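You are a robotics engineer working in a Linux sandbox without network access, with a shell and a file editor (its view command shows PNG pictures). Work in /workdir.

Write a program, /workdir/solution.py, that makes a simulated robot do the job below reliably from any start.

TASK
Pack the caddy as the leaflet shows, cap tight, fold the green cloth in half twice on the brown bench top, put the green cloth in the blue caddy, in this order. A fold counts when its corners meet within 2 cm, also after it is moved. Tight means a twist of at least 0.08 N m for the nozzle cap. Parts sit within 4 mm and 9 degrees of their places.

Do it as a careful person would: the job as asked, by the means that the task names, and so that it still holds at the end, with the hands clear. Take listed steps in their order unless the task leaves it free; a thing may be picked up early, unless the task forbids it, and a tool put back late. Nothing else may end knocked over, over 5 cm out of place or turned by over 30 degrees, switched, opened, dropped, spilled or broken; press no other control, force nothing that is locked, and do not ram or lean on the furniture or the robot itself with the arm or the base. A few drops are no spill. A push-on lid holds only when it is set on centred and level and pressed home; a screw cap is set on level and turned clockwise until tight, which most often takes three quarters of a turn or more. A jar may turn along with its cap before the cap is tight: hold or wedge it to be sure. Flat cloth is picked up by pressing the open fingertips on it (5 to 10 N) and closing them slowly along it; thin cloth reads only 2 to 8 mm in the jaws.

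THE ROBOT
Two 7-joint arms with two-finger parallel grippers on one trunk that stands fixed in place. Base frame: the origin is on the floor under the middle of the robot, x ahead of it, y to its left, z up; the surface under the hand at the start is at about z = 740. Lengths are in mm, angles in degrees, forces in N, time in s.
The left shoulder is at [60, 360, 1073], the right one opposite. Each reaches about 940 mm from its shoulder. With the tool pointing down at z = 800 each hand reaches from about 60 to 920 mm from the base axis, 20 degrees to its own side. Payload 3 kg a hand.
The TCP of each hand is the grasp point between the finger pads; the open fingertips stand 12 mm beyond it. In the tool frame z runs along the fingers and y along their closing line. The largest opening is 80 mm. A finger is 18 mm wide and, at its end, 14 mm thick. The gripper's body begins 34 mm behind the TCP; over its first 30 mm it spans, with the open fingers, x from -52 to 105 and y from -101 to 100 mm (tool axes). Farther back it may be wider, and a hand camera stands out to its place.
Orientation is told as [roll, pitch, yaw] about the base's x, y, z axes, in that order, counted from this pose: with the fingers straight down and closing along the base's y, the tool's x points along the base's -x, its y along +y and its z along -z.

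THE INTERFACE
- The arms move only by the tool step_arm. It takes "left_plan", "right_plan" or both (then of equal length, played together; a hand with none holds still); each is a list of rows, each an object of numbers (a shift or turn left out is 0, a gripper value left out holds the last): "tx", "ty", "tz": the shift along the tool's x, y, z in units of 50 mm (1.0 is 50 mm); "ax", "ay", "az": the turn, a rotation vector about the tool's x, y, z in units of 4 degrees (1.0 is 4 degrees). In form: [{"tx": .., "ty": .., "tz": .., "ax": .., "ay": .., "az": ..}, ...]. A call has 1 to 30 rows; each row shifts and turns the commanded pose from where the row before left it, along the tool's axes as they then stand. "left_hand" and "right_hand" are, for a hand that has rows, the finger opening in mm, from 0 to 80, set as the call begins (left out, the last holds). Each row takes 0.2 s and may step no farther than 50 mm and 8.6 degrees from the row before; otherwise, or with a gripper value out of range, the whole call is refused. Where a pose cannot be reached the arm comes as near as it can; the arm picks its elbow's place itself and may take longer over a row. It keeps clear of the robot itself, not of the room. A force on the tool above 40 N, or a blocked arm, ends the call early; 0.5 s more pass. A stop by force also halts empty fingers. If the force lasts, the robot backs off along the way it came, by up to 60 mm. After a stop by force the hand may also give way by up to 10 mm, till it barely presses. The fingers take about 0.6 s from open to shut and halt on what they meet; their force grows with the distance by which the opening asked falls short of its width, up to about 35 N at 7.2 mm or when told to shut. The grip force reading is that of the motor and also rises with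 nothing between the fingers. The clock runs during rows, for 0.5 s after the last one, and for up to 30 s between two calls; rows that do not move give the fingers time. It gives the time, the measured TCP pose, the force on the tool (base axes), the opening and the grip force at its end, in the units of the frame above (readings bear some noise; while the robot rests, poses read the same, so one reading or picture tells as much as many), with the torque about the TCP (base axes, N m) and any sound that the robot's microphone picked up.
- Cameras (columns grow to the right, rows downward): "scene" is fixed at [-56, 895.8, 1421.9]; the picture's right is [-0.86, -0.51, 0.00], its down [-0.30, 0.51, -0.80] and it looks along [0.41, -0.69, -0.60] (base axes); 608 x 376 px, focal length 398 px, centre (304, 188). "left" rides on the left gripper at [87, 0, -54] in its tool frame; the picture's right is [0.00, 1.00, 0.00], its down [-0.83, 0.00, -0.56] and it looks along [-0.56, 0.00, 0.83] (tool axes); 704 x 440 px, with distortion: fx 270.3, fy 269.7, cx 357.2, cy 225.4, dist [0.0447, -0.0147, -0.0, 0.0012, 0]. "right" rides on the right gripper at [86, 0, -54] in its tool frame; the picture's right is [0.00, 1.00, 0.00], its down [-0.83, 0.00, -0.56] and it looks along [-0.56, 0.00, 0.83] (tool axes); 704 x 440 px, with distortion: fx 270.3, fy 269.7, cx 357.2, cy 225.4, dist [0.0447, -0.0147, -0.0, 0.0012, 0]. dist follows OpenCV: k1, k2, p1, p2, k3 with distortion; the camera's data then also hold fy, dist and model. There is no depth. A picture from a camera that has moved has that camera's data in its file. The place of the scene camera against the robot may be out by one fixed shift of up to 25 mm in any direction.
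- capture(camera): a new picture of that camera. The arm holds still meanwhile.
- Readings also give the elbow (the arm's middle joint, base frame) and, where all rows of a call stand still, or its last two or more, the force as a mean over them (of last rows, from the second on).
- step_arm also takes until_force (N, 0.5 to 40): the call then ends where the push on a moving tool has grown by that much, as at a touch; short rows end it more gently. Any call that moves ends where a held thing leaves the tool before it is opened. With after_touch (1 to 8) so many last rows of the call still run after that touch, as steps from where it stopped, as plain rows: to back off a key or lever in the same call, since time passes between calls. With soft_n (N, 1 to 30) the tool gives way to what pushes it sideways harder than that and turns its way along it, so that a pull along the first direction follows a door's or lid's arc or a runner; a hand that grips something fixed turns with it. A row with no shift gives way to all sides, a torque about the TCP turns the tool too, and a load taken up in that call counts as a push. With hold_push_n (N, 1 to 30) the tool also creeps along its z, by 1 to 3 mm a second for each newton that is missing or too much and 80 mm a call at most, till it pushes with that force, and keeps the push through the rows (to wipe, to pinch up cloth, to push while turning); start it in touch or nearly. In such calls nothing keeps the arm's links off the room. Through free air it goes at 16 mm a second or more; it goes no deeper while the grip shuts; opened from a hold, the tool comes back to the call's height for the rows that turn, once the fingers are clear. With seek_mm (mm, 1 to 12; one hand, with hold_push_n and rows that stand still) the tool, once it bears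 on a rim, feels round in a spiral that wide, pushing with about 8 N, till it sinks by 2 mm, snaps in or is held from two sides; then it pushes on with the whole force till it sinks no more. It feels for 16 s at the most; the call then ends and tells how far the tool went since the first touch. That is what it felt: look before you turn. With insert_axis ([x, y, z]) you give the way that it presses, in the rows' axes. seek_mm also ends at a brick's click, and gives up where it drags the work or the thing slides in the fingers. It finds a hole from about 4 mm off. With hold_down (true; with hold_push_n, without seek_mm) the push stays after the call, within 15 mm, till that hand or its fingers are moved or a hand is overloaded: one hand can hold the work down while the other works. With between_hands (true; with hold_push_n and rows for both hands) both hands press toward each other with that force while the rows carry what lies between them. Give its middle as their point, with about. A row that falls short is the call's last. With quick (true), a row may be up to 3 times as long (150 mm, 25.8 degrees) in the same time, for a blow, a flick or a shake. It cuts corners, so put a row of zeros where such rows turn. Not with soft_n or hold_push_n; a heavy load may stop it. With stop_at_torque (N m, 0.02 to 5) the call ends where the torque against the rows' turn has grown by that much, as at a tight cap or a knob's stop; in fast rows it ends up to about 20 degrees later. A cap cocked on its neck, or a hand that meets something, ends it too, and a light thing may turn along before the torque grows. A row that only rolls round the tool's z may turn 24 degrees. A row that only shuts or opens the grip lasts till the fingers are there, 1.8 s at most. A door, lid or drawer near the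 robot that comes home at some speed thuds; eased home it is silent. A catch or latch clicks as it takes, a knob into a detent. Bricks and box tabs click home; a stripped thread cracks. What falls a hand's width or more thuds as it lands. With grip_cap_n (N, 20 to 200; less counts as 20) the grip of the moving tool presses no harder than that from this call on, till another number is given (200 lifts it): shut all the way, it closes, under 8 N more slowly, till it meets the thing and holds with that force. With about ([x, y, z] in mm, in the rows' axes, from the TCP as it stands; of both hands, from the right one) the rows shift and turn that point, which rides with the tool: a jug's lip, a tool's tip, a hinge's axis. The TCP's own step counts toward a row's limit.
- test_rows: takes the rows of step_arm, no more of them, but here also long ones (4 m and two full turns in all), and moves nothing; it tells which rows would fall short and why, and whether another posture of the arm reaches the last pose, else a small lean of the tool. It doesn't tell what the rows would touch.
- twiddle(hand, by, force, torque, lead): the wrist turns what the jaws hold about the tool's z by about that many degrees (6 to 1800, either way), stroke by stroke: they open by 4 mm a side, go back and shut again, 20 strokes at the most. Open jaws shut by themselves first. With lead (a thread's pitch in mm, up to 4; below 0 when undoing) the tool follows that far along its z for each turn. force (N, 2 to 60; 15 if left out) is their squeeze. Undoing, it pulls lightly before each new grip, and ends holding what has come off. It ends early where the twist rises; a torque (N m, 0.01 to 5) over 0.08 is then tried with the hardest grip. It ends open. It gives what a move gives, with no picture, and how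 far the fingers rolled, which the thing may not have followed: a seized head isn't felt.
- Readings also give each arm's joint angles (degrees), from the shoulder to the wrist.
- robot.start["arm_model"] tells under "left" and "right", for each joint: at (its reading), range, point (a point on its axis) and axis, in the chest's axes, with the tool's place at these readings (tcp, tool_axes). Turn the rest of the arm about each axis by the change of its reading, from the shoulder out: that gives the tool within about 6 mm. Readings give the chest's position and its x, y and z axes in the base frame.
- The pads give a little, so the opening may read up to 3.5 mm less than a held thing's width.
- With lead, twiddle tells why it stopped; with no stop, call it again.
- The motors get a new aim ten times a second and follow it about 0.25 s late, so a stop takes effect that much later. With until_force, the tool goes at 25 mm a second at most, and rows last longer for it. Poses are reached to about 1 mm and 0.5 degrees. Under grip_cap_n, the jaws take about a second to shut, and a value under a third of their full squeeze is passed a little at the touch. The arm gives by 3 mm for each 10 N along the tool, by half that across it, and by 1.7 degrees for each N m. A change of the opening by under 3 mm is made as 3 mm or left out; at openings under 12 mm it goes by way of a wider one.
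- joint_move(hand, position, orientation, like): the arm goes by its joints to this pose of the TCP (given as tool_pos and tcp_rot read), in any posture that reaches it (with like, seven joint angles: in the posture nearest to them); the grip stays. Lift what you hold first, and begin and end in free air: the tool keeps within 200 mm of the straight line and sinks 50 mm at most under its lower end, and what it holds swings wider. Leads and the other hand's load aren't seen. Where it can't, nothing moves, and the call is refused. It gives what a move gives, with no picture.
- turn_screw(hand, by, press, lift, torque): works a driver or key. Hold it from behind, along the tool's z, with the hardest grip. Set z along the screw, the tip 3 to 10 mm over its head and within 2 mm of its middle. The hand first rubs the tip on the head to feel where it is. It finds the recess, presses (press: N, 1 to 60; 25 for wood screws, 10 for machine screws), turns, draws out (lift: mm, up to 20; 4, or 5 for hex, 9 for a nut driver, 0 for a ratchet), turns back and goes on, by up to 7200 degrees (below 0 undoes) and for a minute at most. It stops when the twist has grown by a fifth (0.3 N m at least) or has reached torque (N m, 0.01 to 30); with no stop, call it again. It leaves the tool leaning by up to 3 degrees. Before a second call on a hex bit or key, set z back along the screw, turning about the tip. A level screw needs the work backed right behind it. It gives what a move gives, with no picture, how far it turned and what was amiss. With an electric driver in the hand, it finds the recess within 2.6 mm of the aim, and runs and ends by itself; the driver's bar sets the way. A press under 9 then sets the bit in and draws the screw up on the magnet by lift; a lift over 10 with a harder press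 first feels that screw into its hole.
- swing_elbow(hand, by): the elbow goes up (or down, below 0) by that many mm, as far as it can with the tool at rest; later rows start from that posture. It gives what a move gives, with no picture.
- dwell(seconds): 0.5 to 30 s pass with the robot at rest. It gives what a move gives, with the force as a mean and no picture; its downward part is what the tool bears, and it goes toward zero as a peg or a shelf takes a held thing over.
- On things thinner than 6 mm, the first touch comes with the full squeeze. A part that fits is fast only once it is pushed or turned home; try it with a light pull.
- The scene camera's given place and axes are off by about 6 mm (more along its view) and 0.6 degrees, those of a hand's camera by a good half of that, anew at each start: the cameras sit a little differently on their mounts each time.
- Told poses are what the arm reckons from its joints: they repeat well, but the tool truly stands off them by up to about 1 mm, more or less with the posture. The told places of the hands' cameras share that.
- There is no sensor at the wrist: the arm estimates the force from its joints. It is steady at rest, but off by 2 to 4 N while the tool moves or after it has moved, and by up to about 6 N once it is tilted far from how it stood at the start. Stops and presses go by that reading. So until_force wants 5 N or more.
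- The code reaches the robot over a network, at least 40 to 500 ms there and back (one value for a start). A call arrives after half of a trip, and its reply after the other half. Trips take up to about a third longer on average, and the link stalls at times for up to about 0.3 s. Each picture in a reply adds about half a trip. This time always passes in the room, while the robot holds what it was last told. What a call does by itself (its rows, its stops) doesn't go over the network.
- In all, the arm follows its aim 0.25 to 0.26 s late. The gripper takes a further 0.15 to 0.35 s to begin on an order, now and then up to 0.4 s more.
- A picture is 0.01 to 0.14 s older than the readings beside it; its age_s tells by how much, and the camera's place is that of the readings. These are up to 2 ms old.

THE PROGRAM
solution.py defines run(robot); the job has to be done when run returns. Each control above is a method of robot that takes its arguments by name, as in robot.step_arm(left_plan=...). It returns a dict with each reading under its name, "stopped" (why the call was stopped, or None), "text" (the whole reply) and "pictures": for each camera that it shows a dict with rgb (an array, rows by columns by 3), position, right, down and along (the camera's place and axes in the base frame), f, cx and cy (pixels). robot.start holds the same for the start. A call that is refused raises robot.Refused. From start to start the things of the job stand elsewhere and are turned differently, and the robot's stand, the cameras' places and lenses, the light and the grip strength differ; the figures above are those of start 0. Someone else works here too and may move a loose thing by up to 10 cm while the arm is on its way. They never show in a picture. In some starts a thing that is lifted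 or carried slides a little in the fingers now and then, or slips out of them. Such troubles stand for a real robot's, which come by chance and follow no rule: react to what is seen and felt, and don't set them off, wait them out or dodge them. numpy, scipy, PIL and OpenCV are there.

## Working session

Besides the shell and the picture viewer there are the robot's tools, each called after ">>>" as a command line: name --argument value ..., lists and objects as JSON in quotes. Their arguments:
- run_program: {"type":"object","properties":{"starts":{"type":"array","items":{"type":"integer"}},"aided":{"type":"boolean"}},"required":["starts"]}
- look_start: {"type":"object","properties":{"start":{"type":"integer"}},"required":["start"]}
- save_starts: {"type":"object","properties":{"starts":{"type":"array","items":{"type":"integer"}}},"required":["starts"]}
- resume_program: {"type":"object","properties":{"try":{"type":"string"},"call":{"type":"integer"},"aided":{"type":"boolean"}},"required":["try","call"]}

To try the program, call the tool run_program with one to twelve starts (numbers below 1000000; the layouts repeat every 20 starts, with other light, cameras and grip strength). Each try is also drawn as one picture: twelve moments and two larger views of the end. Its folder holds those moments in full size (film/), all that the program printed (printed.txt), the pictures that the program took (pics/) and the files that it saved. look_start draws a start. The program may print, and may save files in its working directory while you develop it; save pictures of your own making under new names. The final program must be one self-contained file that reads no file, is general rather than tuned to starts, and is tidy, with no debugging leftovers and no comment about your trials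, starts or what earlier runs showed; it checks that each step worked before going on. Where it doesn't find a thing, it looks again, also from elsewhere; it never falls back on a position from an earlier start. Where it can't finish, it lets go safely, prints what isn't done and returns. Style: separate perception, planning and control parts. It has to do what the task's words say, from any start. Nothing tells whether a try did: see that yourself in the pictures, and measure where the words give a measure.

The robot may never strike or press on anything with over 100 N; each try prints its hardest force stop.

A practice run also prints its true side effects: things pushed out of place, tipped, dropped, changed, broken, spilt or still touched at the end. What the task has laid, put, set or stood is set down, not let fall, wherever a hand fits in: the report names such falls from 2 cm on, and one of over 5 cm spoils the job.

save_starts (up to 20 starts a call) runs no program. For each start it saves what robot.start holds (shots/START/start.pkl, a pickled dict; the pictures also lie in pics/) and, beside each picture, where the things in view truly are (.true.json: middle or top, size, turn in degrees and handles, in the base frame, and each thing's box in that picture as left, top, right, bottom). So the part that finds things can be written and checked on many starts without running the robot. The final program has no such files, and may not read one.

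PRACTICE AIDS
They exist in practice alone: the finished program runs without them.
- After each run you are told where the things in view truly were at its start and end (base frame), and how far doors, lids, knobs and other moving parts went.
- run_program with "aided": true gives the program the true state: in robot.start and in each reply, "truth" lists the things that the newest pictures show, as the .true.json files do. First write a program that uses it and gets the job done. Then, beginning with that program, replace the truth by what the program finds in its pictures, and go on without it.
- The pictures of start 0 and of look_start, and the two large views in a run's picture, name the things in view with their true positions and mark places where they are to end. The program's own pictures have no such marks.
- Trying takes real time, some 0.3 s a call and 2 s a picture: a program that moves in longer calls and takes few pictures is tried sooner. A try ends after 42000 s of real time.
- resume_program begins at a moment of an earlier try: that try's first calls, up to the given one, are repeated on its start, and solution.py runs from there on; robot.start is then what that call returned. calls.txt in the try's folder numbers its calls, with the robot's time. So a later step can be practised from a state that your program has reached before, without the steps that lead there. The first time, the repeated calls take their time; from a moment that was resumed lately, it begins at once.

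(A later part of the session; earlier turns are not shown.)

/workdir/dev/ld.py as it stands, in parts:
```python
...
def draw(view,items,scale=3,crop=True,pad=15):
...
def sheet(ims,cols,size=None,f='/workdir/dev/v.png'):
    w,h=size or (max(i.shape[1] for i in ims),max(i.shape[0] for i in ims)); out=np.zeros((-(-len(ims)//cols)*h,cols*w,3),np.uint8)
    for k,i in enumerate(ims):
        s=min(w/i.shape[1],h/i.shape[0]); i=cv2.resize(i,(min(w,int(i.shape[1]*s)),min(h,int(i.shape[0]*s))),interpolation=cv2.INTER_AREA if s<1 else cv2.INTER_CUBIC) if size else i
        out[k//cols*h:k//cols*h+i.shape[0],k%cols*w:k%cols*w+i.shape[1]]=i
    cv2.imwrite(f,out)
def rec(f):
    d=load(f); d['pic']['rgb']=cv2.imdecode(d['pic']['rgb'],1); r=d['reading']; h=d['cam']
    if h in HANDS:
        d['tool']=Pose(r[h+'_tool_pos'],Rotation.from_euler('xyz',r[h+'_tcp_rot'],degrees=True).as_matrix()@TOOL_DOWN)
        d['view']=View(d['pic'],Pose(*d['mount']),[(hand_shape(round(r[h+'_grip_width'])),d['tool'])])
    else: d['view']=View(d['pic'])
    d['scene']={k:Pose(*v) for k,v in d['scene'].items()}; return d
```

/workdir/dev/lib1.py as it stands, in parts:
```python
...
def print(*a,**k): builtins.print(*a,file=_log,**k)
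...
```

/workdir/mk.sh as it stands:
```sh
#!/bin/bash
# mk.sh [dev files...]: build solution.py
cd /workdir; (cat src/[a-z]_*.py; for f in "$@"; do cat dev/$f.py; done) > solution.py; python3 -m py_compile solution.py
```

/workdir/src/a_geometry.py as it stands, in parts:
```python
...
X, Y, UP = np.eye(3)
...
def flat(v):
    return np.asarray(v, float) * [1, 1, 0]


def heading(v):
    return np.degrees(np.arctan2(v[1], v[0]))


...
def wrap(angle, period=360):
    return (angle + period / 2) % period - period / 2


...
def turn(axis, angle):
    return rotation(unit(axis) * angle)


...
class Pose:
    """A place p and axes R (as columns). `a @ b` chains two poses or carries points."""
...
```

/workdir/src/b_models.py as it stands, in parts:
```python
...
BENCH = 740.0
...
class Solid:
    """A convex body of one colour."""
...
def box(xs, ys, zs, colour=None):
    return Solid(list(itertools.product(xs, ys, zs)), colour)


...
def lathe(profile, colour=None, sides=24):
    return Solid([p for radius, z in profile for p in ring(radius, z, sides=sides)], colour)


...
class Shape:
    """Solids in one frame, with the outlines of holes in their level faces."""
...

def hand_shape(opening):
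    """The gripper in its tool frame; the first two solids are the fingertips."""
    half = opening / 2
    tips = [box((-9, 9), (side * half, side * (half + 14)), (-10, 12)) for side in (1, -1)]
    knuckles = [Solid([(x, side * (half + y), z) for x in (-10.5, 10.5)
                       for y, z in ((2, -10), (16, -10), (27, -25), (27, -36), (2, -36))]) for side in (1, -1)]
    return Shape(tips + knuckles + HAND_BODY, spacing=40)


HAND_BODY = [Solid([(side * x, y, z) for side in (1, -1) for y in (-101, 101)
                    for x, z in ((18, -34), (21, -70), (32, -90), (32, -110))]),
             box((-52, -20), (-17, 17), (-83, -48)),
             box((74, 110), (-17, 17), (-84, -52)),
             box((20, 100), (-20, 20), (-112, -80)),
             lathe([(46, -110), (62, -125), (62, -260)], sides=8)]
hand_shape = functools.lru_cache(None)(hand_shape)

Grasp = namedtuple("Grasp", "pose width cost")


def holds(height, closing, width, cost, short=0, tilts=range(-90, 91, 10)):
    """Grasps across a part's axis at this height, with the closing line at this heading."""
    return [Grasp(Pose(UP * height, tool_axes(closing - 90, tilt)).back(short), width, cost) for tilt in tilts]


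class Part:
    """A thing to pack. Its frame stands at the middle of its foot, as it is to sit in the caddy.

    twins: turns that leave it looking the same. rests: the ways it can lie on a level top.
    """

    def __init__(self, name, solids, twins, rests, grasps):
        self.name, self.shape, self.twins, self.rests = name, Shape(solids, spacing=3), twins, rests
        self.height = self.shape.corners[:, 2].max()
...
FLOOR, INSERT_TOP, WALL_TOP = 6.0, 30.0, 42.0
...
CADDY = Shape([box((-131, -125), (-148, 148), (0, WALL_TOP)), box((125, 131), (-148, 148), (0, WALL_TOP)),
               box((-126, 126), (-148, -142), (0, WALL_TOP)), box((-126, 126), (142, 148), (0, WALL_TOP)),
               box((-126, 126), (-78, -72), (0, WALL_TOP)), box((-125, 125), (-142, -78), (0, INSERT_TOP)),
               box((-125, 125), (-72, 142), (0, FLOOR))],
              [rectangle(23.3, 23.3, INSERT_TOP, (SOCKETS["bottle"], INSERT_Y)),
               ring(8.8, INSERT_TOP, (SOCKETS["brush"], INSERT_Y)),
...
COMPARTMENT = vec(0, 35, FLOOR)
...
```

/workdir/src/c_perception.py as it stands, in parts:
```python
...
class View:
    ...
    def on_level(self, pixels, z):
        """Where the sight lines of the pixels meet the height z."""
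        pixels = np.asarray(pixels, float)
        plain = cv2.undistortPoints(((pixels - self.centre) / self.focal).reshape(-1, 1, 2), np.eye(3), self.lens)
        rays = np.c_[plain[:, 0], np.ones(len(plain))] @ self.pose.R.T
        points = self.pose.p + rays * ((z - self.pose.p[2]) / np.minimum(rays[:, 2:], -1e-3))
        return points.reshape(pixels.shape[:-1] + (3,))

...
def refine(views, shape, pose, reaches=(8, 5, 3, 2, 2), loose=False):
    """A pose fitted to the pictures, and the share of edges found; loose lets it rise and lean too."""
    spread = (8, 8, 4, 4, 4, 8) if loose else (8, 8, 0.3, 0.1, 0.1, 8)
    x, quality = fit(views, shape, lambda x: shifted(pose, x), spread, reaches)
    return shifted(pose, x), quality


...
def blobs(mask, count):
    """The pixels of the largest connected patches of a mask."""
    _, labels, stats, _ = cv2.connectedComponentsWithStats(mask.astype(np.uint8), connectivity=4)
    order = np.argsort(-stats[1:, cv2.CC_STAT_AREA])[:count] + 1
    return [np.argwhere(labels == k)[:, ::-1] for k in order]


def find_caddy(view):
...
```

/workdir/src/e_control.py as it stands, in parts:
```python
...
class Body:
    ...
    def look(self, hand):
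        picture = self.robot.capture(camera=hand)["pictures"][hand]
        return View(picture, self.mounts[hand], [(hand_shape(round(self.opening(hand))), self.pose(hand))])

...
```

```bash
cd /workdir && python3 - <<'E'
exec(open('/workdir/dev/ld.py').read())
ims=[]
for n in (3,4):
    view=rec(f'runs/033_start{n}/v000.pkl')['view']
    red, green, blue = cv2.GaussianBlur(view.rgb, (0, 0), 1).transpose(2, 0, 1) + 2
    m=(blue > 1.4 * red) & (blue > 1.1 * green)
    for pixels in blobs(m, 2):
        outline = view.on_level(cv2.convexHull(pixels)[:, 0], BENCH + WALL_TOP)
        (x, y), size, angle = cv2.minAreaRect(outline[:, :2].astype(np.float32)); print(x,y,size,angle)
        if min(size)>120:
          for yaw in angle + np.arange(4) * 90:
            guess = Pose((x, y, BENCH), turn(UP, yaw)) @ Pose(-flat(COMPARTMENT)); p,q=refine([view], CADDY, guess, (12, 8, 5, 3, 2), loose=True); print(yaw,p.p,q)
            if abs(wrap(yaw))<20: ims.append(draw(view,[(CADDY,p)],4))
sheet(ims,2)
E
```

```text
519.3753051757812 -78.56021881103516 (242.88218688964844, 208.24191284179688) 0.04917098581790924
0.04917098581790924 [ 519.41 -113.56  740.  ] 0.0
90.04917098581791 [554.38 -78.53 740.  ] 0.0
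180.0491709858179 [519.35 -43.56 740.  ] 0.0
270.0491709858179 [484.38 -78.59 740.  ] 0.0
819.7369384765625 -266.65142822265625 (61.47063446044922, 20.636137008666992) 89.35615539550781
468.9501953125 -125.35845947265625 (207.16246032714844, 243.91539001464844) 89.81181335449219
89.81181335449219 [ 503.95 -125.47  740.  ] 0.0
179.8118133544922 [469.07 -90.36 740.  ] 0.0
269.8118133544922 [ 433.95 -125.24  740.  ] 0.0
359.8118133544922 [ 468.84 -160.36  740.  ] 0.0
798.921875 -336.74658203125 (62.40590286254883, 89.36642456054688) 73.68408203125
```

View /workdir/dev/v.png

```text
read_image /workdir/dev/v.png failed: ret.returncode=1, ret.stderr=b'convert: the picture is 5632x1760 pixels; each side may be at most 4096\n'
```

```bash
cd /workdir && python3 - <<'E'
s=open('src/b_models.py').read()
i=s.index('def hand_shape'); j=s.index('Grasp = namedtuple')
s=s[:i]+'''HAND_BODY = [Solid([(side * x, y, z) for side in (1, -1) for y in (-101, 101)
                    for x, z in ((18, -34), (21, -70), (32, -90), (32, -110))]),
             box((-52, -20), (-17, 17), (-83, -48)),
             box((74, 110), (-17, 17), (-84, -52)),
             box((20, 100), (-20, 20), (-112, -80)),
             lathe([(46, -110), (62, -125), (62, -260)], sides=8)]


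@functools.lru_cache(None)
def finger_shape(opening):
    half = opening / 2
    tips = [box((-9, 9), (side * half, side * (half + 14)), (-10, 12)) for side in (1, -1)]
    knuckles = [Solid([(x, side * (half + y), z) for x in (-10.5, 10.5)
                       for y, z in ((2, -10), (16, -10), (27, -25), (27, -36), (2, -36))]) for side in (1, -1)]
    return Shape(tips + knuckles, spacing=40)


@functools.lru_cache(None)
def hand_shape(opening):
    """The gripper in its tool frame."""
    return Shape(finger_shape(opening).solids + HAND_BODY, spacing=40)


'''+s[j:]
open('src/b_models.py','w').write(s)
E
sed -i 's/\[(hand_shape(round(self.opening/[(finger_shape(round(self.opening/' src/e_control.py; sed -i 's/\[(hand_shape(round(r/[(finger_shape(round(r/' dev/ld.py
python3 - <<'E'
exec(open('/workdir/dev/ld.py').read())
for n in (3,4,8):
    d=rec(f'runs/033_start{n}/v000.pkl'); p=find_caddy(d['view']); print(p.p,heading(p.R[:,0]),refine([d['view']],CADDY,p,loose=True)[1])
v=d['view']; v.blockers=[]; sheet([draw(v,[(CADDY,p),(finger_shape(80),d['tool'])],2)],1)
E
./mk.sh log aid
```

```text
[ 520.05 -112.45  740.  ] -0.048074713936869407 0.9145964459275978
[ 468.44 -160.22  740.  ] -0.009509544653428776 0.9228577817846733
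[ 522.31 -108.8   740.  ] -0.36962518426556135 0.8638408726054323
```

View /workdir/dev/v.png

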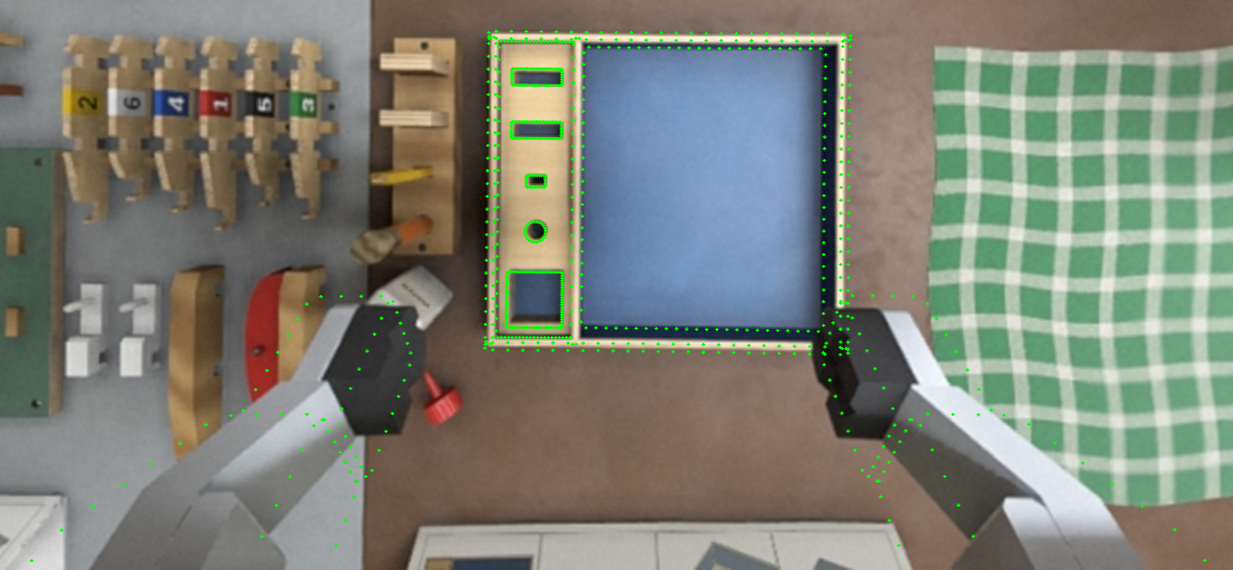

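>>> run_program --starts '[3,4]' --aided true

```text
start 3: the program ran to its end; ended at 59 s after 38 calls; force stops 0; side effects: none; picture: runs/035_start3/film.png
truly, at the start (base frame, mm): square bottle middle [709.0, -182.0, 795.0], turned 178.0 degrees; round brush middle [553.0, -320.0, 808.0], turned -90.0 degrees; flat pencil middle [507.0, -320.0, 806.0], turned -90.0 degrees; clamp pad middle [523.0, -282.0, 770.0], turned 5.0 degrees; clamp pad middle [417.0, -320.0, 775.0], turned -90.0 degrees; nozzle cap middle [757.0, -294.0, 755.0], turned -111.0 degrees; green cloth middle [595.0, 295.0, 741.0], its own corners [[363.0, 421.0, 741.0], [421.0, 105.0, 741.0], [818.0, 174.0, 741.0], [759.0, 490.0, 741.0]], 100% lying open; brown bench top top [695.0, 85.0, 740.0], turned -90.0 degrees; blue caddy top [520.0, -75.0, 746.0], turned -90.0 degrees; green rib middle [471.0, -422.0, 761.0], turned -90.0 degrees; blue caddy middle [520.0, -110.0, 761.0], turned -90.0 degrees; black rib middle [466.0, -459.0, 761.0], turned -90.0 degrees; red rib middle [476.0, -496.0, 761.0], turned -90.0 degrees; tip block middle [662.0, -441.0, 760.0], turned -90.0 degrees; blue rib middle [469.0, -533.0, 761.0], turned -90.0 degrees; white rib middle [464.0, -570.0, 761.0], turned -90.0 degrees
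truly, at the end (base frame, mm): square bottle middle [613.0, -220.0, 801.0], turned -179.0 degrees; round brush middle [553.0, -320.0, 808.0], turned -90.0 degrees; flat pencil middle [507.0, -320.0, 806.0], turned -90.0 degrees; clamp pad middle [523.0, -282.0, 770.0], turned 5.0 degrees; clamp pad middle [417.0, -320.0, 775.0], turned -90.0 degrees; nozzle cap middle [757.0, -294.0, 755.0], turned -111.0 degrees; green cloth middle [595.0, 295.0, 741.0], its own corners [[363.0, 421.0, 741.0], [421.0, 105.0, 741.0], [818.0, 174.0, 741.0], [759.0, 490.0, 741.0]], 100% lying open; brown bench top top [695.0, 85.0, 740.0], turned -90.0 degrees; blue caddy top [520.0, -75.0, 746.0], turned -90.0 degrees; tip block middle [662.0, -441.0, 760.0], turned -90.0 degrees; leaflet middle [914.0, -130.0, 873.0], turned -93.0 degrees; root block middle [678.0, -515.0, 757.0], turned -90.0 degrees; blue caddy middle [520.0, -110.0, 761.0], turned -90.0 degrees; clamp screw middle [687.0, 598.0, 831.0], turned -90.0 degrees; green rib middle [471.0, -422.0, 761.0], turned -90.0 degrees; upright c-clamp middle [671.0, 598.0, 793.0], turned -90.0 degrees
CRASH k)
           ~^^^^^^^^
  File "solution.py", line 1004, in take
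    raise Trouble(f"the hand met something on its way to the {name}")
<run_path>.Trouble: the hand met something on its way to the cap

start 4: the program ran to its end; ended at 232 s after 89 calls; force stops 0; side effects: none; picture: runs/035_start4/film.png
truly, at the start (base frame, mm): square bottle middle [689.0, -250.0, 795.0], turned 81.0 degrees; round brush middle [503.0, -370.0, 808.0], turned -90.0 degrees; flat pencil middle [457.0, -370.0, 806.0], turned -90.0 degrees; clamp pad middle [427.0, -416.0, 770.0], turned -167.0 degrees; clamp pad middle [551.0, -407.0, 770.0], turned -173.0 degrees; nozzle cap middle [646.0, -338.0, 755.0], turned 26.0 degrees; green cloth middle [557.0, 244.0, 741.0], its own corners [[375.0, 436.0, 741.0], [333.0, 118.0, 741.0], [731.0, 60.0, 741.0], [774.0, 379.0, 741.0]], 100% lying open; brown bench top top [645.0, 35.0, 740.0], turned -90.0 degrees; blue caddy top [470.0, -125.0, 746.0], turned -90.0 degrees; tip block middle [613.0, -490.0, 760.0], turned -90.0 degrees; blue caddy middle [470.0, -160.0, 761.0], turned -90.0 degrees; leaflet middle [861.0, -191.0, 873.0], turned -92.0 degrees; green rib middle [421.0, -472.0, 761.0], turned -90.0 degrees; root block middle [628.0, -565.0, 757.0], turned -90.0 degrees; black rib middle [416.0, -509.0, 761.0], turned -90.0 degrees; red rib middle [427.0, -546.0, 761.0], turned -90.0 degrees
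truly, at the end (base frame, mm): square bottle middle [562.0, -270.0, 801.0], turned 90.0 degrees; round brush middle [506.0, -270.0, 809.0], turned 96.0 degrees; flat pencil middle [457.0, -370.0, 806.0], turned -90.0 degrees; clamp pad middle [427.0, -416.0, 770.0], turned -167.0 degrees; clamp pad middle [551.0, -407.0, 770.0], turned -173.0 degrees; nozzle cap middle [562.0, -270.0, 862.0], turned -31.0 degrees; green cloth middle [557.0, 244.0, 741.0], its own corners [[375.0, 436.0, 741.0], [333.0, 118.0, 741.0], [731.0, 60.0, 741.0], [774.0, 379.0, 741.0]], 100% lying open; brown bench top top [645.0, 35.0, 740.0], turned -90.0 degrees; blue caddy top [470.0, -125.0, 746.0], turned -90.0 degrees; clamp screw middle [637.0, 548.0, 831.0], turned -90.0 degrees; blue caddy middle [470.0, -160.0, 761.0], turned -90.0 degrees; clamp screw middle [637.0, 623.0, 831.0], turned -90.0 degrees; upright c-clamp middle [620.0, 548.0, 793.0], turned -90.0 degrees; iron weight middle [405.0, 575.0, 770.0], turned -90.0 degrees; star knob middle [505.0, 580.0, 750.0], turned -90.0 degrees; upright c-clamp middle [620.0, 623.0, 793.0], turned -90.0 degrees
CRASH ~~~~~~~~~^^^^^^^^^^^^^^^^^^^^^^^^^^^^^^^^^^^^^^^^^^^^^^^^^^
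  File "solution.py", line 937, in enter_any
    raise Trouble("the arm found no way there")
<run_path>.Trouble: the arm found no way there
```

```bash
cd /workdir && cat runs/035_start4/log.txt | grep -v "^  File\|^    [a-z~^]\|^      *[~^]" | cut -c1-330; echo; grep -v "^  File\|^    [a-z~^]\|^      *[~^]" runs/035_start3/log.txt | tail -14 | cut -c1-400
```

```text
   #1 step_ t3(8) enter  l [480.9, 518.1, 1049.8] [0.0, 0.0, 0.0] F[1.3, -1.2, 0.7] w80.0 q[-9, -16, -12, 139, -4, 57, -18] 
   #2 step_ t5(12) enter  r [522.1, -150.6, 1136.8] [0.0, 33.6, -0.1] F[-0.7, 2.1, -1.3] w80.0 q[11, 12, 9, 92, 10, 108, 21] 
   #3 pic v000 look
   #4 step_ t6(16) grip  r [521.8, -150.4, 1136.9] [0.1, 33.9, -0.1] F[-0.8, 2.9, -1.7] w80.0 q[11, 12, 9, 92, 10, 108, 21] 
   #5 step_ t8(19) enter  r [449.2, -310.3, 971.6] [0.0, 28.3, -0.1] F[-0.5, 2.9, -0.1] w80.0 q[4, -2, 2, 134, 3, 76, 5] 
   #6 pic v001 survey>look
   #7 step_ t11(25) enter  r [498.0, -423.9, 991.6] [0.1, 9.9, 89.9] F[0.3, 2.1, -1.7] w80.0 q[2, -12, -8, 145, -16, 47, -84] 
   #8 pic v002 survey>look
   #9 step_ t17(35) enter  r [498.2, -227.0, 992.8] [0.0, 10.1, -90.2] F[-1.1, 3.0, -0.6] w80.0 q[102, -78, -77, 138, -67, 81, -209] 
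   #10 pic v003 survey>look
   #11 step_ t19(39) enter  r [498.6, -226.6, 1049.8] [0.0, 10.2, -90.2] F[-1.8, 1.3, 0.2] w80.0 q[104, -77, -69, 134, -62, 86, -209] 
   #12 joint t24(48) enter  r [482.9, -333.4, 1049.3] [0.0, 27.8, 0.0] F[-1.3, 2.7, -1.9] w80.0 q[7, -3, -4, 122, 1, 88, 3] 
   #13 step_ t26(51) reach  r [621.7, -332.9, 971.4] [0.0, 28.2, 0.1] F[0.0, 2.0, -0.6] w80.0 q[2, 26, 0, 95, 1, 87, 2] 
   #14 pic v004 survey>look
calibrate [ 3.5  1.7 -1.1] [0.0, -0.37, 0.02] [ 470.5 -160.   740. ]/[-0.1  0. ] q0.90 [0.1s]
refit rack [ 438.2 -370.1  740.6]/[-0.   0.1] q0.80  [0.1s]
refit leaflet [ 769.5 -186.4  740. ]/[-2.6  0. ] q0.62 unseen [0.0s]
refit bottle [ 689.9 -250.6  740.2]/[170.4   0. ] q0.55 err [ 0.9 -0.6  0.2] true [689.0, -250.0, 795.0] yaw 81.0 tilt 0 [0.0s]
refit cap [ 627.8 -347.1  755. ]/[25.6 90. ] q0.76 err [-0.2 -0.5  0. ] true [646.0, -338.0, 755.0] yaw 26.0 tilt 90 [0.0s]
refit brush [ 503.3 -370.   745. ]/[0.8 0. ] q0.58 err [0.3 0.  0. ] true [503.0, -370.0, 808.0] yaw -90.0 tilt 0 [0.1s]
refit pencil [ 457.2 -370.5  745. ]/[0.4 0. ] q0.64 err [ 0.3 -0.5  0. ] true [457.0, -370.0, 806.0] yaw -90.0 tilt 0 [0.0s]
refit first pad [ 551.2 -406.6  739.8]/[-82.8   0. ] q0.87 err [ 0.2  0.4 -0.2] true [551.0, -407.0, 770.0] yaw -173.0 tilt 0 [0.0s]
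refit second pad [ 427.5 -415.4  739.9]/[-76.1   0. ] q0.85 err [ 0.5  0.6 -0.1] true [427.0, -416.0, 770.0] yaw -167.0 tilt 0 [0.0s]
direct n28 c0 w44/62 (171,0) (179,0) rows True [1.0s]
== TAKE bottle
   #15 step_ t33(63) enter  r [580.3, -250.1, 1049.8] [0.0, -0.3, 171.0] F[0.5, 0.2, -1.0] w80.0 q[-3, -1, 14, 123, 0, 58, -160] 
   #16 step_ t34(66) take  r [688.8, -249.6, 889.3] [0.0, -0.4, 171.0] F[-1.0, 1.7, -0.7] w62.0 q[-1, 29, 12, 107, -8, 45, -156] 
   #17 pic v005 pack>insert>take>sight>look
refit bottle [ 689.1 -250.9  740.1]/[171.2   0. ] q0.50 err [ 0.1 -0.9  0.1] true [689.0, -250.0, 795.0] yaw 81.0 tilt 0 [0.0s]
   #18 step_ t35(69) take  r [688.7, -250.6, 854.0] [0.0, -0.3, 171.0] F[-0.7, 1.2, -0.3] w62.0 q[-1, 33, 12, 107, -9, 42, -155] 
   #19 pic v006 pack>insert>take>sight>look
refit bottle [ 688.9 -250.7  740.1]/[171.6   0. ] q0.45 err [-0.1 -0.7  0.1] true [689.0, -250.0, 795.0] yaw 81.0 tilt 0 [0.0s]
   #20 step_ t37(73) take {'until_force': 10} r [688.9, -250.4, 818.7] [0.1, 0.2, 171.5] F[0.4, 1.0, -0.1] w62.0 q[-1, 36, 11, 107, -11, 38, -155] 
   #21 step_ t39(77) grip  r [688.9, -250.4, 818.8] [0.1, 0.2, 171.5] F[0.3, 1.0, 0.0] w44.0 q[-1, 36, 11, 107, -11, 38, -155] 
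   #22 step_ t40(81) take  r [688.3, -250.4, 848.6] [0.1, 0.2, 171.5] F[-0.9, 1.5, -1.9] w44.0 q[-1, 33, 12, 107, -10, 40, -155] 
   #23 step_ t42(85) take  r [688.5, -250.7, 984.1] [0.1, 0.2, 171.5] F[0.3, 2.2, -1.5] w44.0 q[-4, 21, 15, 104, -7, 56, -157] 
   #24 step_ t44(90) bring  r [563.4, -269.4, 872.3] [0.0, -0.2, 179.9] F[-0.7, 1.1, -1.2] w44.0 q[-6, 14, 16, 135, -7, 32, -165] 
   #25 pic v007 pack>insert>bring>look
refine_grasp d [-0.9  0.2 -2.1] rot [0.  1.1 0.3] q0.58 err [-0.1 -0.6  2.4] true [563.0, -269.0, 848.0] yaw 90.0 tilt 0 [0.0s]
refit caddy [ 470.4 -159.8  739.9]/[-0.1  0. ] q0.77 err [ 0.4  0.2 -0.1] true [470.0, -160.0, 761.0] yaw -90.0 tilt 0 [0.0s]
   #26 step_ t46(94) insert  r [563.7, -270.3, 850.2] [-0.2, -0.8, 179.9] F[-0.1, 2.1, -1.0] w44.0 q[-6, 17, 15, 134, -8, 30, -164] 
   #27 step_ t48(99) insert {'until_force': 6} r [564.8, -268.9, 839.0] [0.1, -1.4, -179.6] F[-0.5, 0.4, -1.0] w44.0 q[-5, 19, 15, 134, -9, 30, -164] 
   #28 step_ t50(104) insert {'until_force': 8} r [564.4, -269.7, 825.8] [0.1, -1.5, -179.6] F[-0.4, 1.8, -0.3] w44.0 q[-3, 20, 12, 134, -9, 28, -164] ["stopped in row 7 (right hand): the force on the tool changed by as much as was asked; the commanded pose now lies on the row's line, as far along as the tool got"]
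   #29 step_ t52(108) grip  r [564.5, -269.7, 825.8] [0.1, -1.5, -179.6] F[-0.4, 1.8, -0.2] w52.8 q[-3, 20, 12, 134, -9, 28, -164] 
   #30 step_ t53(109) let_go  r [565.1, -269.3, 870.2] [0.1, -1.4, -179.6] F[0.3, 0.8, -0.4] w52.8 q[-4, 14, 14, 134, -6, 34, -166] 
   #31 pic v008 pack>insert>look
refit bottle [ 561.4 -268.7  745.7]/[177.    1.2] q0.39 err [ 0.4 -0.1 -0.3] true [562.0, -269.0, 801.0] yaw 90.0 tilt 0 [0.0s]
   #32 step_ t54(112) rise  r [565.1, -268.9, 916.3] [0.1, -1.4, -179.6] F[-0.1, 2.3, 0.1] w52.8 q[-5, 8, 15, 133, -3, 40, -168] 
direct n33 c20 w30/48 (26,-30) (146,61) rows True [0.9s]
== TAKE cap
   #33 step_ t60(121) enter  r [486.1, -326.2, 1048.9] [-0.2, 29.9, 25.6] F[-0.7, 1.9, -0.7] w52.8 q[-2, -2, 10, 122, -8, 89, -15] 
   #34 step_ t62(124) take  r [668.1, -327.1, 816.0] [-0.2, 29.9, 25.6] F[0.0, 1.5, -0.6] w48.0 q[0, 47, 7, 85, -15, 78, -12] 
   #35 pic v009 pack>screw_on>take>sight>look
refit cap [ 627.5 -347.   755. ]/[25.2 90. ] q0.74 err [-0.4 -0.5 -0. ] true [646.0, -338.0, 755.0] yaw 26.0 tilt 90 [0.0s]
   #36 step_ t63(127) take  r [652.0, -335.9, 784.8] [-0.2, 30.0, 24.8] F[0.1, 3.3, 0.6] w48.0 q[0, 47, 7, 89, -15, 73, -11] 
   #37 pic v010 pack>screw_on>take>sight>look
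refit cap [ 627.6 -347.2  755. ]/[25.5 90. ] q0.70 err [-0.4 -0.6 -0. ] true [646.0, -338.0, 755.0] yaw 26.0 tilt 90 [0.0s]
   #38 step_ t65(131) take {'until_force': 10} r [636.3, -343.1, 755.3] [-0.1, 30.0, 25.3] F[1.2, 1.2, 0.6] w47.6 q[-1, 48, 6, 93, -16, 69, -11] 
   #39 step_ t67(136) grip  r [636.1, -342.8, 755.3] [0.0, 30.0, 25.4] F[0.7, 1.4, -1.0] w29.2 q[-1, 48, 6, 93, -16, 69, -11] 
   #40 step_ t68(139) take  r [636.1, -342.4, 784.2] [0.0, 30.0, 25.5] F[1.0, 2.3, -1.9] w29.2 q[-1, 45, 6, 94, -16, 71, -12] 
   #41 step_ t70(143) take  r [635.5, -342.6, 919.0] [0.0, 30.0, 25.4] F[-0.8, 2.4, -1.6] w29.2 q[-1, 32, 7, 94, -13, 83, -14] 
   #42 step_ t75(155) bring  r [561.3, -267.9, 879.8] [1.3, -61.0, 145.6] F[-0.7, 3.5, 0.0] w29.2 q[-28, 46, 33, 95, 11, 96, -144] 
   #43 pic v011 pack>screw_on>bring>look
refine_grasp d [-0.4 -0.1  0.3] rot [-0.1 -2.   0.4] q0.47 err [0.6 0.3 0.5] true [561.0, -268.0, 890.0] yaw -33.0 tilt 1 [0.0s]
refit bottle [ 561.8 -270.2  745.8]/[177.6   1.2] q0.36 err [ 0.9 -1.6 -0.2] true [562.0, -269.0, 801.0] yaw 90.0 tilt 0 [0.0s]
   #44 step_ t76(159) screw_on  r [562.8, -271.0, 869.0] [-0.3, -59.2, 147.8] F[-1.2, 3.0, -0.4] w29.2 q[-28, 46, 33, 95, 10, 94, -145] 
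   #45 step_ t79(168) screw_on {'until_force': 5} r [562.9, -270.8, 857.7] [-0.3, -59.3, 147.8] F[-2.2, 3.4, -0.6] w29.2 q[-28, 48, 32, 95, 10, 93, -145] ["stopped in row 13 (right hand): the force on the tool changed by as much as was asked; the commanded pose now lies on the row's line, as far along as the tool got"]
   #46 pic v012 pack>screw_on>look
   #47 step_ t81(173) grip  r [562.9, -270.8, 857.7] [-0.2, -59.3, 147.8] F[-2.3, 3.4, -1.1] w39.2 q[-28, 48, 32, 95, 10, 93, -145] 
   #48 step_ t82(175) let_go  r [595.1, -291.2, 880.2] [-0.2, -59.3, 147.8] F[-2.2, 3.8, -2.0] w39.2 q[-27, 50, 32, 85, 8, 100, -144] 
   #49 pic v013 pack>screw_on>look
refit cap [ 563.1 -270.9  846.7]/[179.4   1.3] q0.67 err [-1.2  0.4 -1.3] true [564.0, -271.0, 868.0] yaw -32.0 tilt 0 [0.0s]
   #50 step_ t84(180) rise  r [594.7, -291.3, 973.3] [-0.3, -59.1, 147.8] F[-1.0, 3.8, -1.4] w39.2 q[-29, 43, 35, 84, 12, 107, -141] 
   #51 step_ t88(189) enter  r [561.8, -270.6, 928.0] [-0.1, -0.4, 0.5] F[-1.6, 1.6, 0.3] w39.2 q[-11, 6, 21, 135, -4, 39, 12] 
   #52 pic v014 pack>screw_on>look
   #53 step_ t89(192) screw_on  r [562.0, -269.9, 887.6] [0.1, 0.0, 0.3] F[-0.8, 0.8, -0.5] w44.0 q[-11, 12, 20, 135, -7, 34, 15] 
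   #54 step_ t91(196) screw_on {'until_force': 10} r [561.8, -270.4, 857.1] [0.1, 0.0, 0.2] F[1.0, 1.1, -0.8] w44.0 q[-10, 16, 19, 136, -10, 30, 17] 
   #55 twidd t150(365) screw_on  r [562.9, -270.4, 853.3] [0.6, 0.3, 57.8] F[-0.7, 2.2, -1.2] w46.4 q[-8, 16, 17, 135, -9, 30, -41] ['fingers rolled: 678.0', 'strokes: 7', 'stopped: the twist at the wrist rose to the torque asked for']
   #56 pic v015 pack>screw_on>look
   #57 twidd t162(397) screw_on  r [562.2, -271.3, 853.5] [0.1, 0.1, 40.3] F[0.1, 1.2, -0.7] w45.2 q[-4, 16, 14, 135, -8, 30, -25] ['fingers rolled: 9.0', 'strokes: 2', 'stopped: the twist at the wrist rose to the torque asked for']
   #58 pic v016 pack>screw_on>look
   #59 twidd t174(429) screw_on  r [562.0, -271.0, 853.5] [0.0, 0.1, 35.2] F[-0.4, 1.4, -1.2] w44.0 q[-3, 16, 13, 135, -7, 30, -20] ['fingers rolled: 2.0', 'strokes: 2', 'stopped: the twist at the wrist rose to the torque asked for']
   #60 pic v017 pack>screw_on>look
   #61 step_ t175(433) grip  r [562.0, -271.0, 853.5] [0.0, 0.1, 35.2] F[-0.4, 1.4, -1.1] w44.0 q[-3, 16, 13, 135, -7, 30, -20] 
   #62 step_ t176(436) let_go  r [561.7, -271.0, 898.4] [0.0, 0.1, 35.2] F[-0.1, 0.8, 0.1] w44.0 q[-4, 10, 14, 135, -4, 36, -22] 
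   #63 pic v018 pack>screw_on>look
   #64 step_ t177(438) rise  r [561.4, -271.1, 916.4] [0.1, 0.2, 35.1] F[0.6, 0.3, -0.3] w44.0 q[-4, 7, 14, 135, -3, 38, -23] 
direct n30 c17 w16/34 (-45,-50) (134,-50) rows True [3.0s]
== TAKE brush
   #65 step_ t183(452) enter  r [468.6, -410.4, 1050.4] [0.1, 50.2, -44.8] F[-0.8, 3.5, -1.4] w44.0 q[-18, 6, 0, 116, 21, 104, 23] 
   #66 step_ t185(455) take  r [543.8, -410.2, 869.2] [0.2, 50.4, -44.7] F[-1.4, 3.4, -0.6] w34.0 q[-16, 33, 1, 105, 22, 88, 20] 
   #67 pic v019 pack>insert>take>sight>look
refit brush [ 503.5 -370.5  745. ]/[-45.1   0. ] q0.62 err [ 0.5 -0.5 -0. ] true [503.0, -370.0, 808.0] yaw -90.0 tilt 0 [0.0s]
   #68 step_ t186(458) take  r [525.0, -392.4, 846.4] [0.1, 50.3, -44.8] F[-1.3, 2.2, -1.2] w34.0 q[-15, 32, 1, 111, 23, 84, 19] 
   #69 pic v020 pack>insert>take>sight>look
refit brush [ 504.1 -370.3  745. ]/[-45.3   0. ] q0.55 err [ 1.1 -0.3 -0. ] true [503.0, -370.0, 808.0] yaw -90.0 tilt 0 [0.0s]
   #70 step_ t188(463) take {'until_force': 10} r [506.1, -372.2, 824.0] [-0.3, 49.6, -45.6] F[-1.5, 2.9, -1.3] w34.0 q[-14, 31, 2, 116, 24, 78, 18] 
   #71 step_ t190(469) grip  r [506.2, -372.2, 824.0] [-0.3, 49.6, -45.6] F[-1.5, 3.0, -1.4] w15.2 q[-14, 31, 2, 116, 24, 78, 18] 
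   #72 step_ t191(474) take  r [506.8, -372.3, 854.3] [-0.3, 49.6, -45.6] F[-0.7, 3.7, -1.6] w15.2 q[-14, 28, 2, 117, 24, 81, 20] 
   #73 step_ t193(480) take  r [506.4, -371.9, 983.8] [-0.3, 49.6, -45.6] F[-1.6, 3.7, -1.1] w15.2 q[-14, 14, 2, 115, 24, 95, 25] 
   #74 step_ t199(503) bring  r [503.9, -267.6, 869.7] [0.0, 50.1, 135.0] F[0.4, 1.0, -0.4] w15.2 q[-89, -54, 121, 124, 165, -22, 105] 
   #75 pic v021 pack>insert>bring>look
refine_grasp d [-0.6  0.   2.3] rot [0.  2.6 0. ] q0.56 err [ 0.8 -0.5 -1.9] true [507.0, -271.0, 854.0] yaw 90.0 tilt 0 [0.0s]
refit caddy [ 469.9 -159.3  739.9]/[-0.  0.] q0.88 err [-0.1  0.6 -0.1] true [470.0, -160.0, 761.0] yaw -90.0 tilt 0 [0.0s]
   #76 step_ t200(508) insert  r [502.5, -265.9, 855.5] [0.0, 47.3, 135.0] F[0.5, 0.4, 0.2] w15.2 q[-92, -53, 124, 124, 165, -21, 105] 
   #77 step_ t203(515) insert {'until_force': 6} r [503.9, -266.0, 849.1] [0.0, 47.2, 135.0] F[0.5, -0.1, 0.2] w15.2 q[-93, -54, 124, 123, 165, -21, 105] ["stopped in row 8 (right hand): the force on the tool changed by as much as was asked; the commanded pose now lies on the row's line, as far along as the tool got"]
   #78 step_ t220(575) feel_in {'hold_push_n': 8, 'seek_mm': 4} r [501.1, -268.4, 844.5] [-1.1, 47.5, 134.2] F[5.9, 3.2, 7.2] w15.2 q[-92, -55, 124, 124, 165, -20, 107] ['the right tool went since the first touch: [-2.4, -2.4, -4.5]']
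   #79 step_ t222(583) insert {'until_force': 8} r [500.5, -268.5, 825.9] [-0.8, 47.2, 134.5] F[4.7, 4.8, 2.9] w15.2 q[-93, -57, 126, 123, 165, -18, 108] 
   #80 step_ t224(587) grip  r [500.3, -268.3, 825.5] [-1.0, 47.3, 134.4] F[0.8, 2.0, 0.6] w24.8 q[-93, -57, 126, 123, 165, -18, 109] 
   #81 step_ t225(590) let_go  r [475.8, -246.7, 854.7] [-0.3, 47.5, 134.9] F[1.3, 0.4, -0.1] w24.8 q[-87, -53, 124, 126, 164, -23, 109] 
   #82 pic v022 pack>insert>look
refit brush [ 505.4 -269.3  742.7]/[134.5   0.4] q0.57 err [-0.2 -0.5 -3.3] true [506.0, -269.0, 809.0] yaw 96.0 tilt 0 [0.0s]
   #83 step_ t226(594) rise  r [476.6, -246.4, 917.8] [0.1, 47.0, 134.7] F[1.3, 0.7, -0.7] w24.8 q[-84, -44, 118, 127, 160, -29, 105] 
direct n29 c5 w14/32 (0,0) (0,0) rows False [1.2s]
== TAKE pencil
   #84 step_ t228(601) enter  r [509.5, -246.8, 967.1] [-0.2, 47.6, 135.0] F[0.3, 0.4, 0.7] w24.8 q[-86, -41, 112, 121, 163, -33, 95] ['right hand out of reach, approached as far as the arm can: row 2 (row 2: joint 5, 6 at its end (1 is at the shoulder); short by 18.0 mm and 0.0 degrees)']
   #85 step_ t229(602) enter  r [514.8, -247.6, 975.4] [-0.8, 47.3, 135.1] F[0.6, 0.4, -0.1] w24.8 q[-86, -40, 112, 120, 162, -33, 94] ['right hand out of reach, approached as far as the arm can: row 1 (row 1: joint 5, 6 at its end (1 is at the shoulder); short by 23.0 mm and 1.0 degrees)']
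   #86 step_ t230(604) enter  r [519.8, -249.4, 983.6] [-1.2, 47.8, 134.8] F[-0.1, 0.0, 0.4] w24.8 q[-86, -40, 110, 120, 163, -33, 92] ['right hand out of reach, approached as far as the arm can: row 1 (row 1: joint 5, 6 at its end (1 is at the shoulder); short by 34.0 mm and 1.0 degrees)']
   #87 step_ t231(605) enter  r [524.9, -250.9, 990.4] [-1.9, 47.5, 134.8] F[0.4, -0.4, -0.2] w24.8 q[-86, -39, 110, 119, 163, -33, 91] ['right hand out of reach, approached as far as the arm can: row 1 (row 1: joint 5, 6 at its end (1 is at the shoulder); short by 30.0 mm and 1.0 degrees)']
   #88 step_ t231(607) enter  r [531.0, -251.9, 998.9] [-2.1, 48.0, 135.1] F[0.5, 1.0, -0.2] w24.8 q[-86, -39, 109, 118, 162, -33, 91] ['right hand out of reach, approached as far as the arm can: row 1 (row 1: joint 5, 6 at its end (1 is at the shoulder); short by 25.0 mm and 1.0 degrees)']
   #89 step_ t232(608) enter  r [536.1, -254.0, 1007.1] [-3.2, 48.2, 134.8] F[0.0, 0.2, -0.6] w24.8 q[-86, -38, 108, 118, 162, -33, 90] ['right hand out of reach, approached as far as the arm can: row 1 (row 1: joint 5, 6 at its end (1 is at the shoulder); short by 22.0 mm and 1.0 degrees)']
!! take Trouble the arm found no way there
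Traceback (most recent call last):
<run_path>.Trouble: the arm found no way there


   #33 step_ t54(112) enter  r [592.9, -295.2, 1050.0] [-0.2, -10.0, 69.6] F[0.1, 2.2, -0.7] w53.2 q[1, -3, 3, 126, 12, 53, -72] 
   #34 step_ t56(116) take  r [757.2, -294.5, 824.4] [-0.2, -10.0, 69.5] F[-0.6, 1.1, 0.4] w48.2 q[1, 43, 4, 94, 10, 39, -74] 
   #35 pic v009 pack>screw_on>take>sight>look
refit cap [ 764.  -277.7  754.9]/[-110.1   90. ] q0.59 err [ 0.1 -2.5 -0.1] true [757.0, -294.0, 755.0] yaw -111.0 tilt 90 [0.0s]
   #36 step_ t58(119) take  r [759.1, -291.1, 790.6] [-0.2, -10.0, 70.0] F[1.3, 1.1, 1.1] w48.2 q[1, 47, 4, 92, 10, 37, -74] 
   #37 pic v010 pack>screw_on>take>sight>look
refit cap [ 763.8 -278.3  754.8]/[-110.   90.] q0.49 err [-0.1 -3.1 -0.2] true [757.0, -294.0, 755.0] yaw -111.0 tilt 90 [0.0s]
   #38 step_ t59(123) take {'until_force': 10} r [759.4, -292.7, 783.0] [-0.2, -10.0, 70.0] F[0.1, 0.6, -0.8] w48.2 q[0, 48, 4, 92, 10, 36, -74] ["stopped in row 4 (right hand): the force on the tool changed by as much as was asked; the commanded pose now lies on the row's line, as far along as the tool got"]
!! take Trouble the hand met something on its way to the cap
Traceback (most recent call last):
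<run_path>.Trouble: the hand met something on its way to the cap
```

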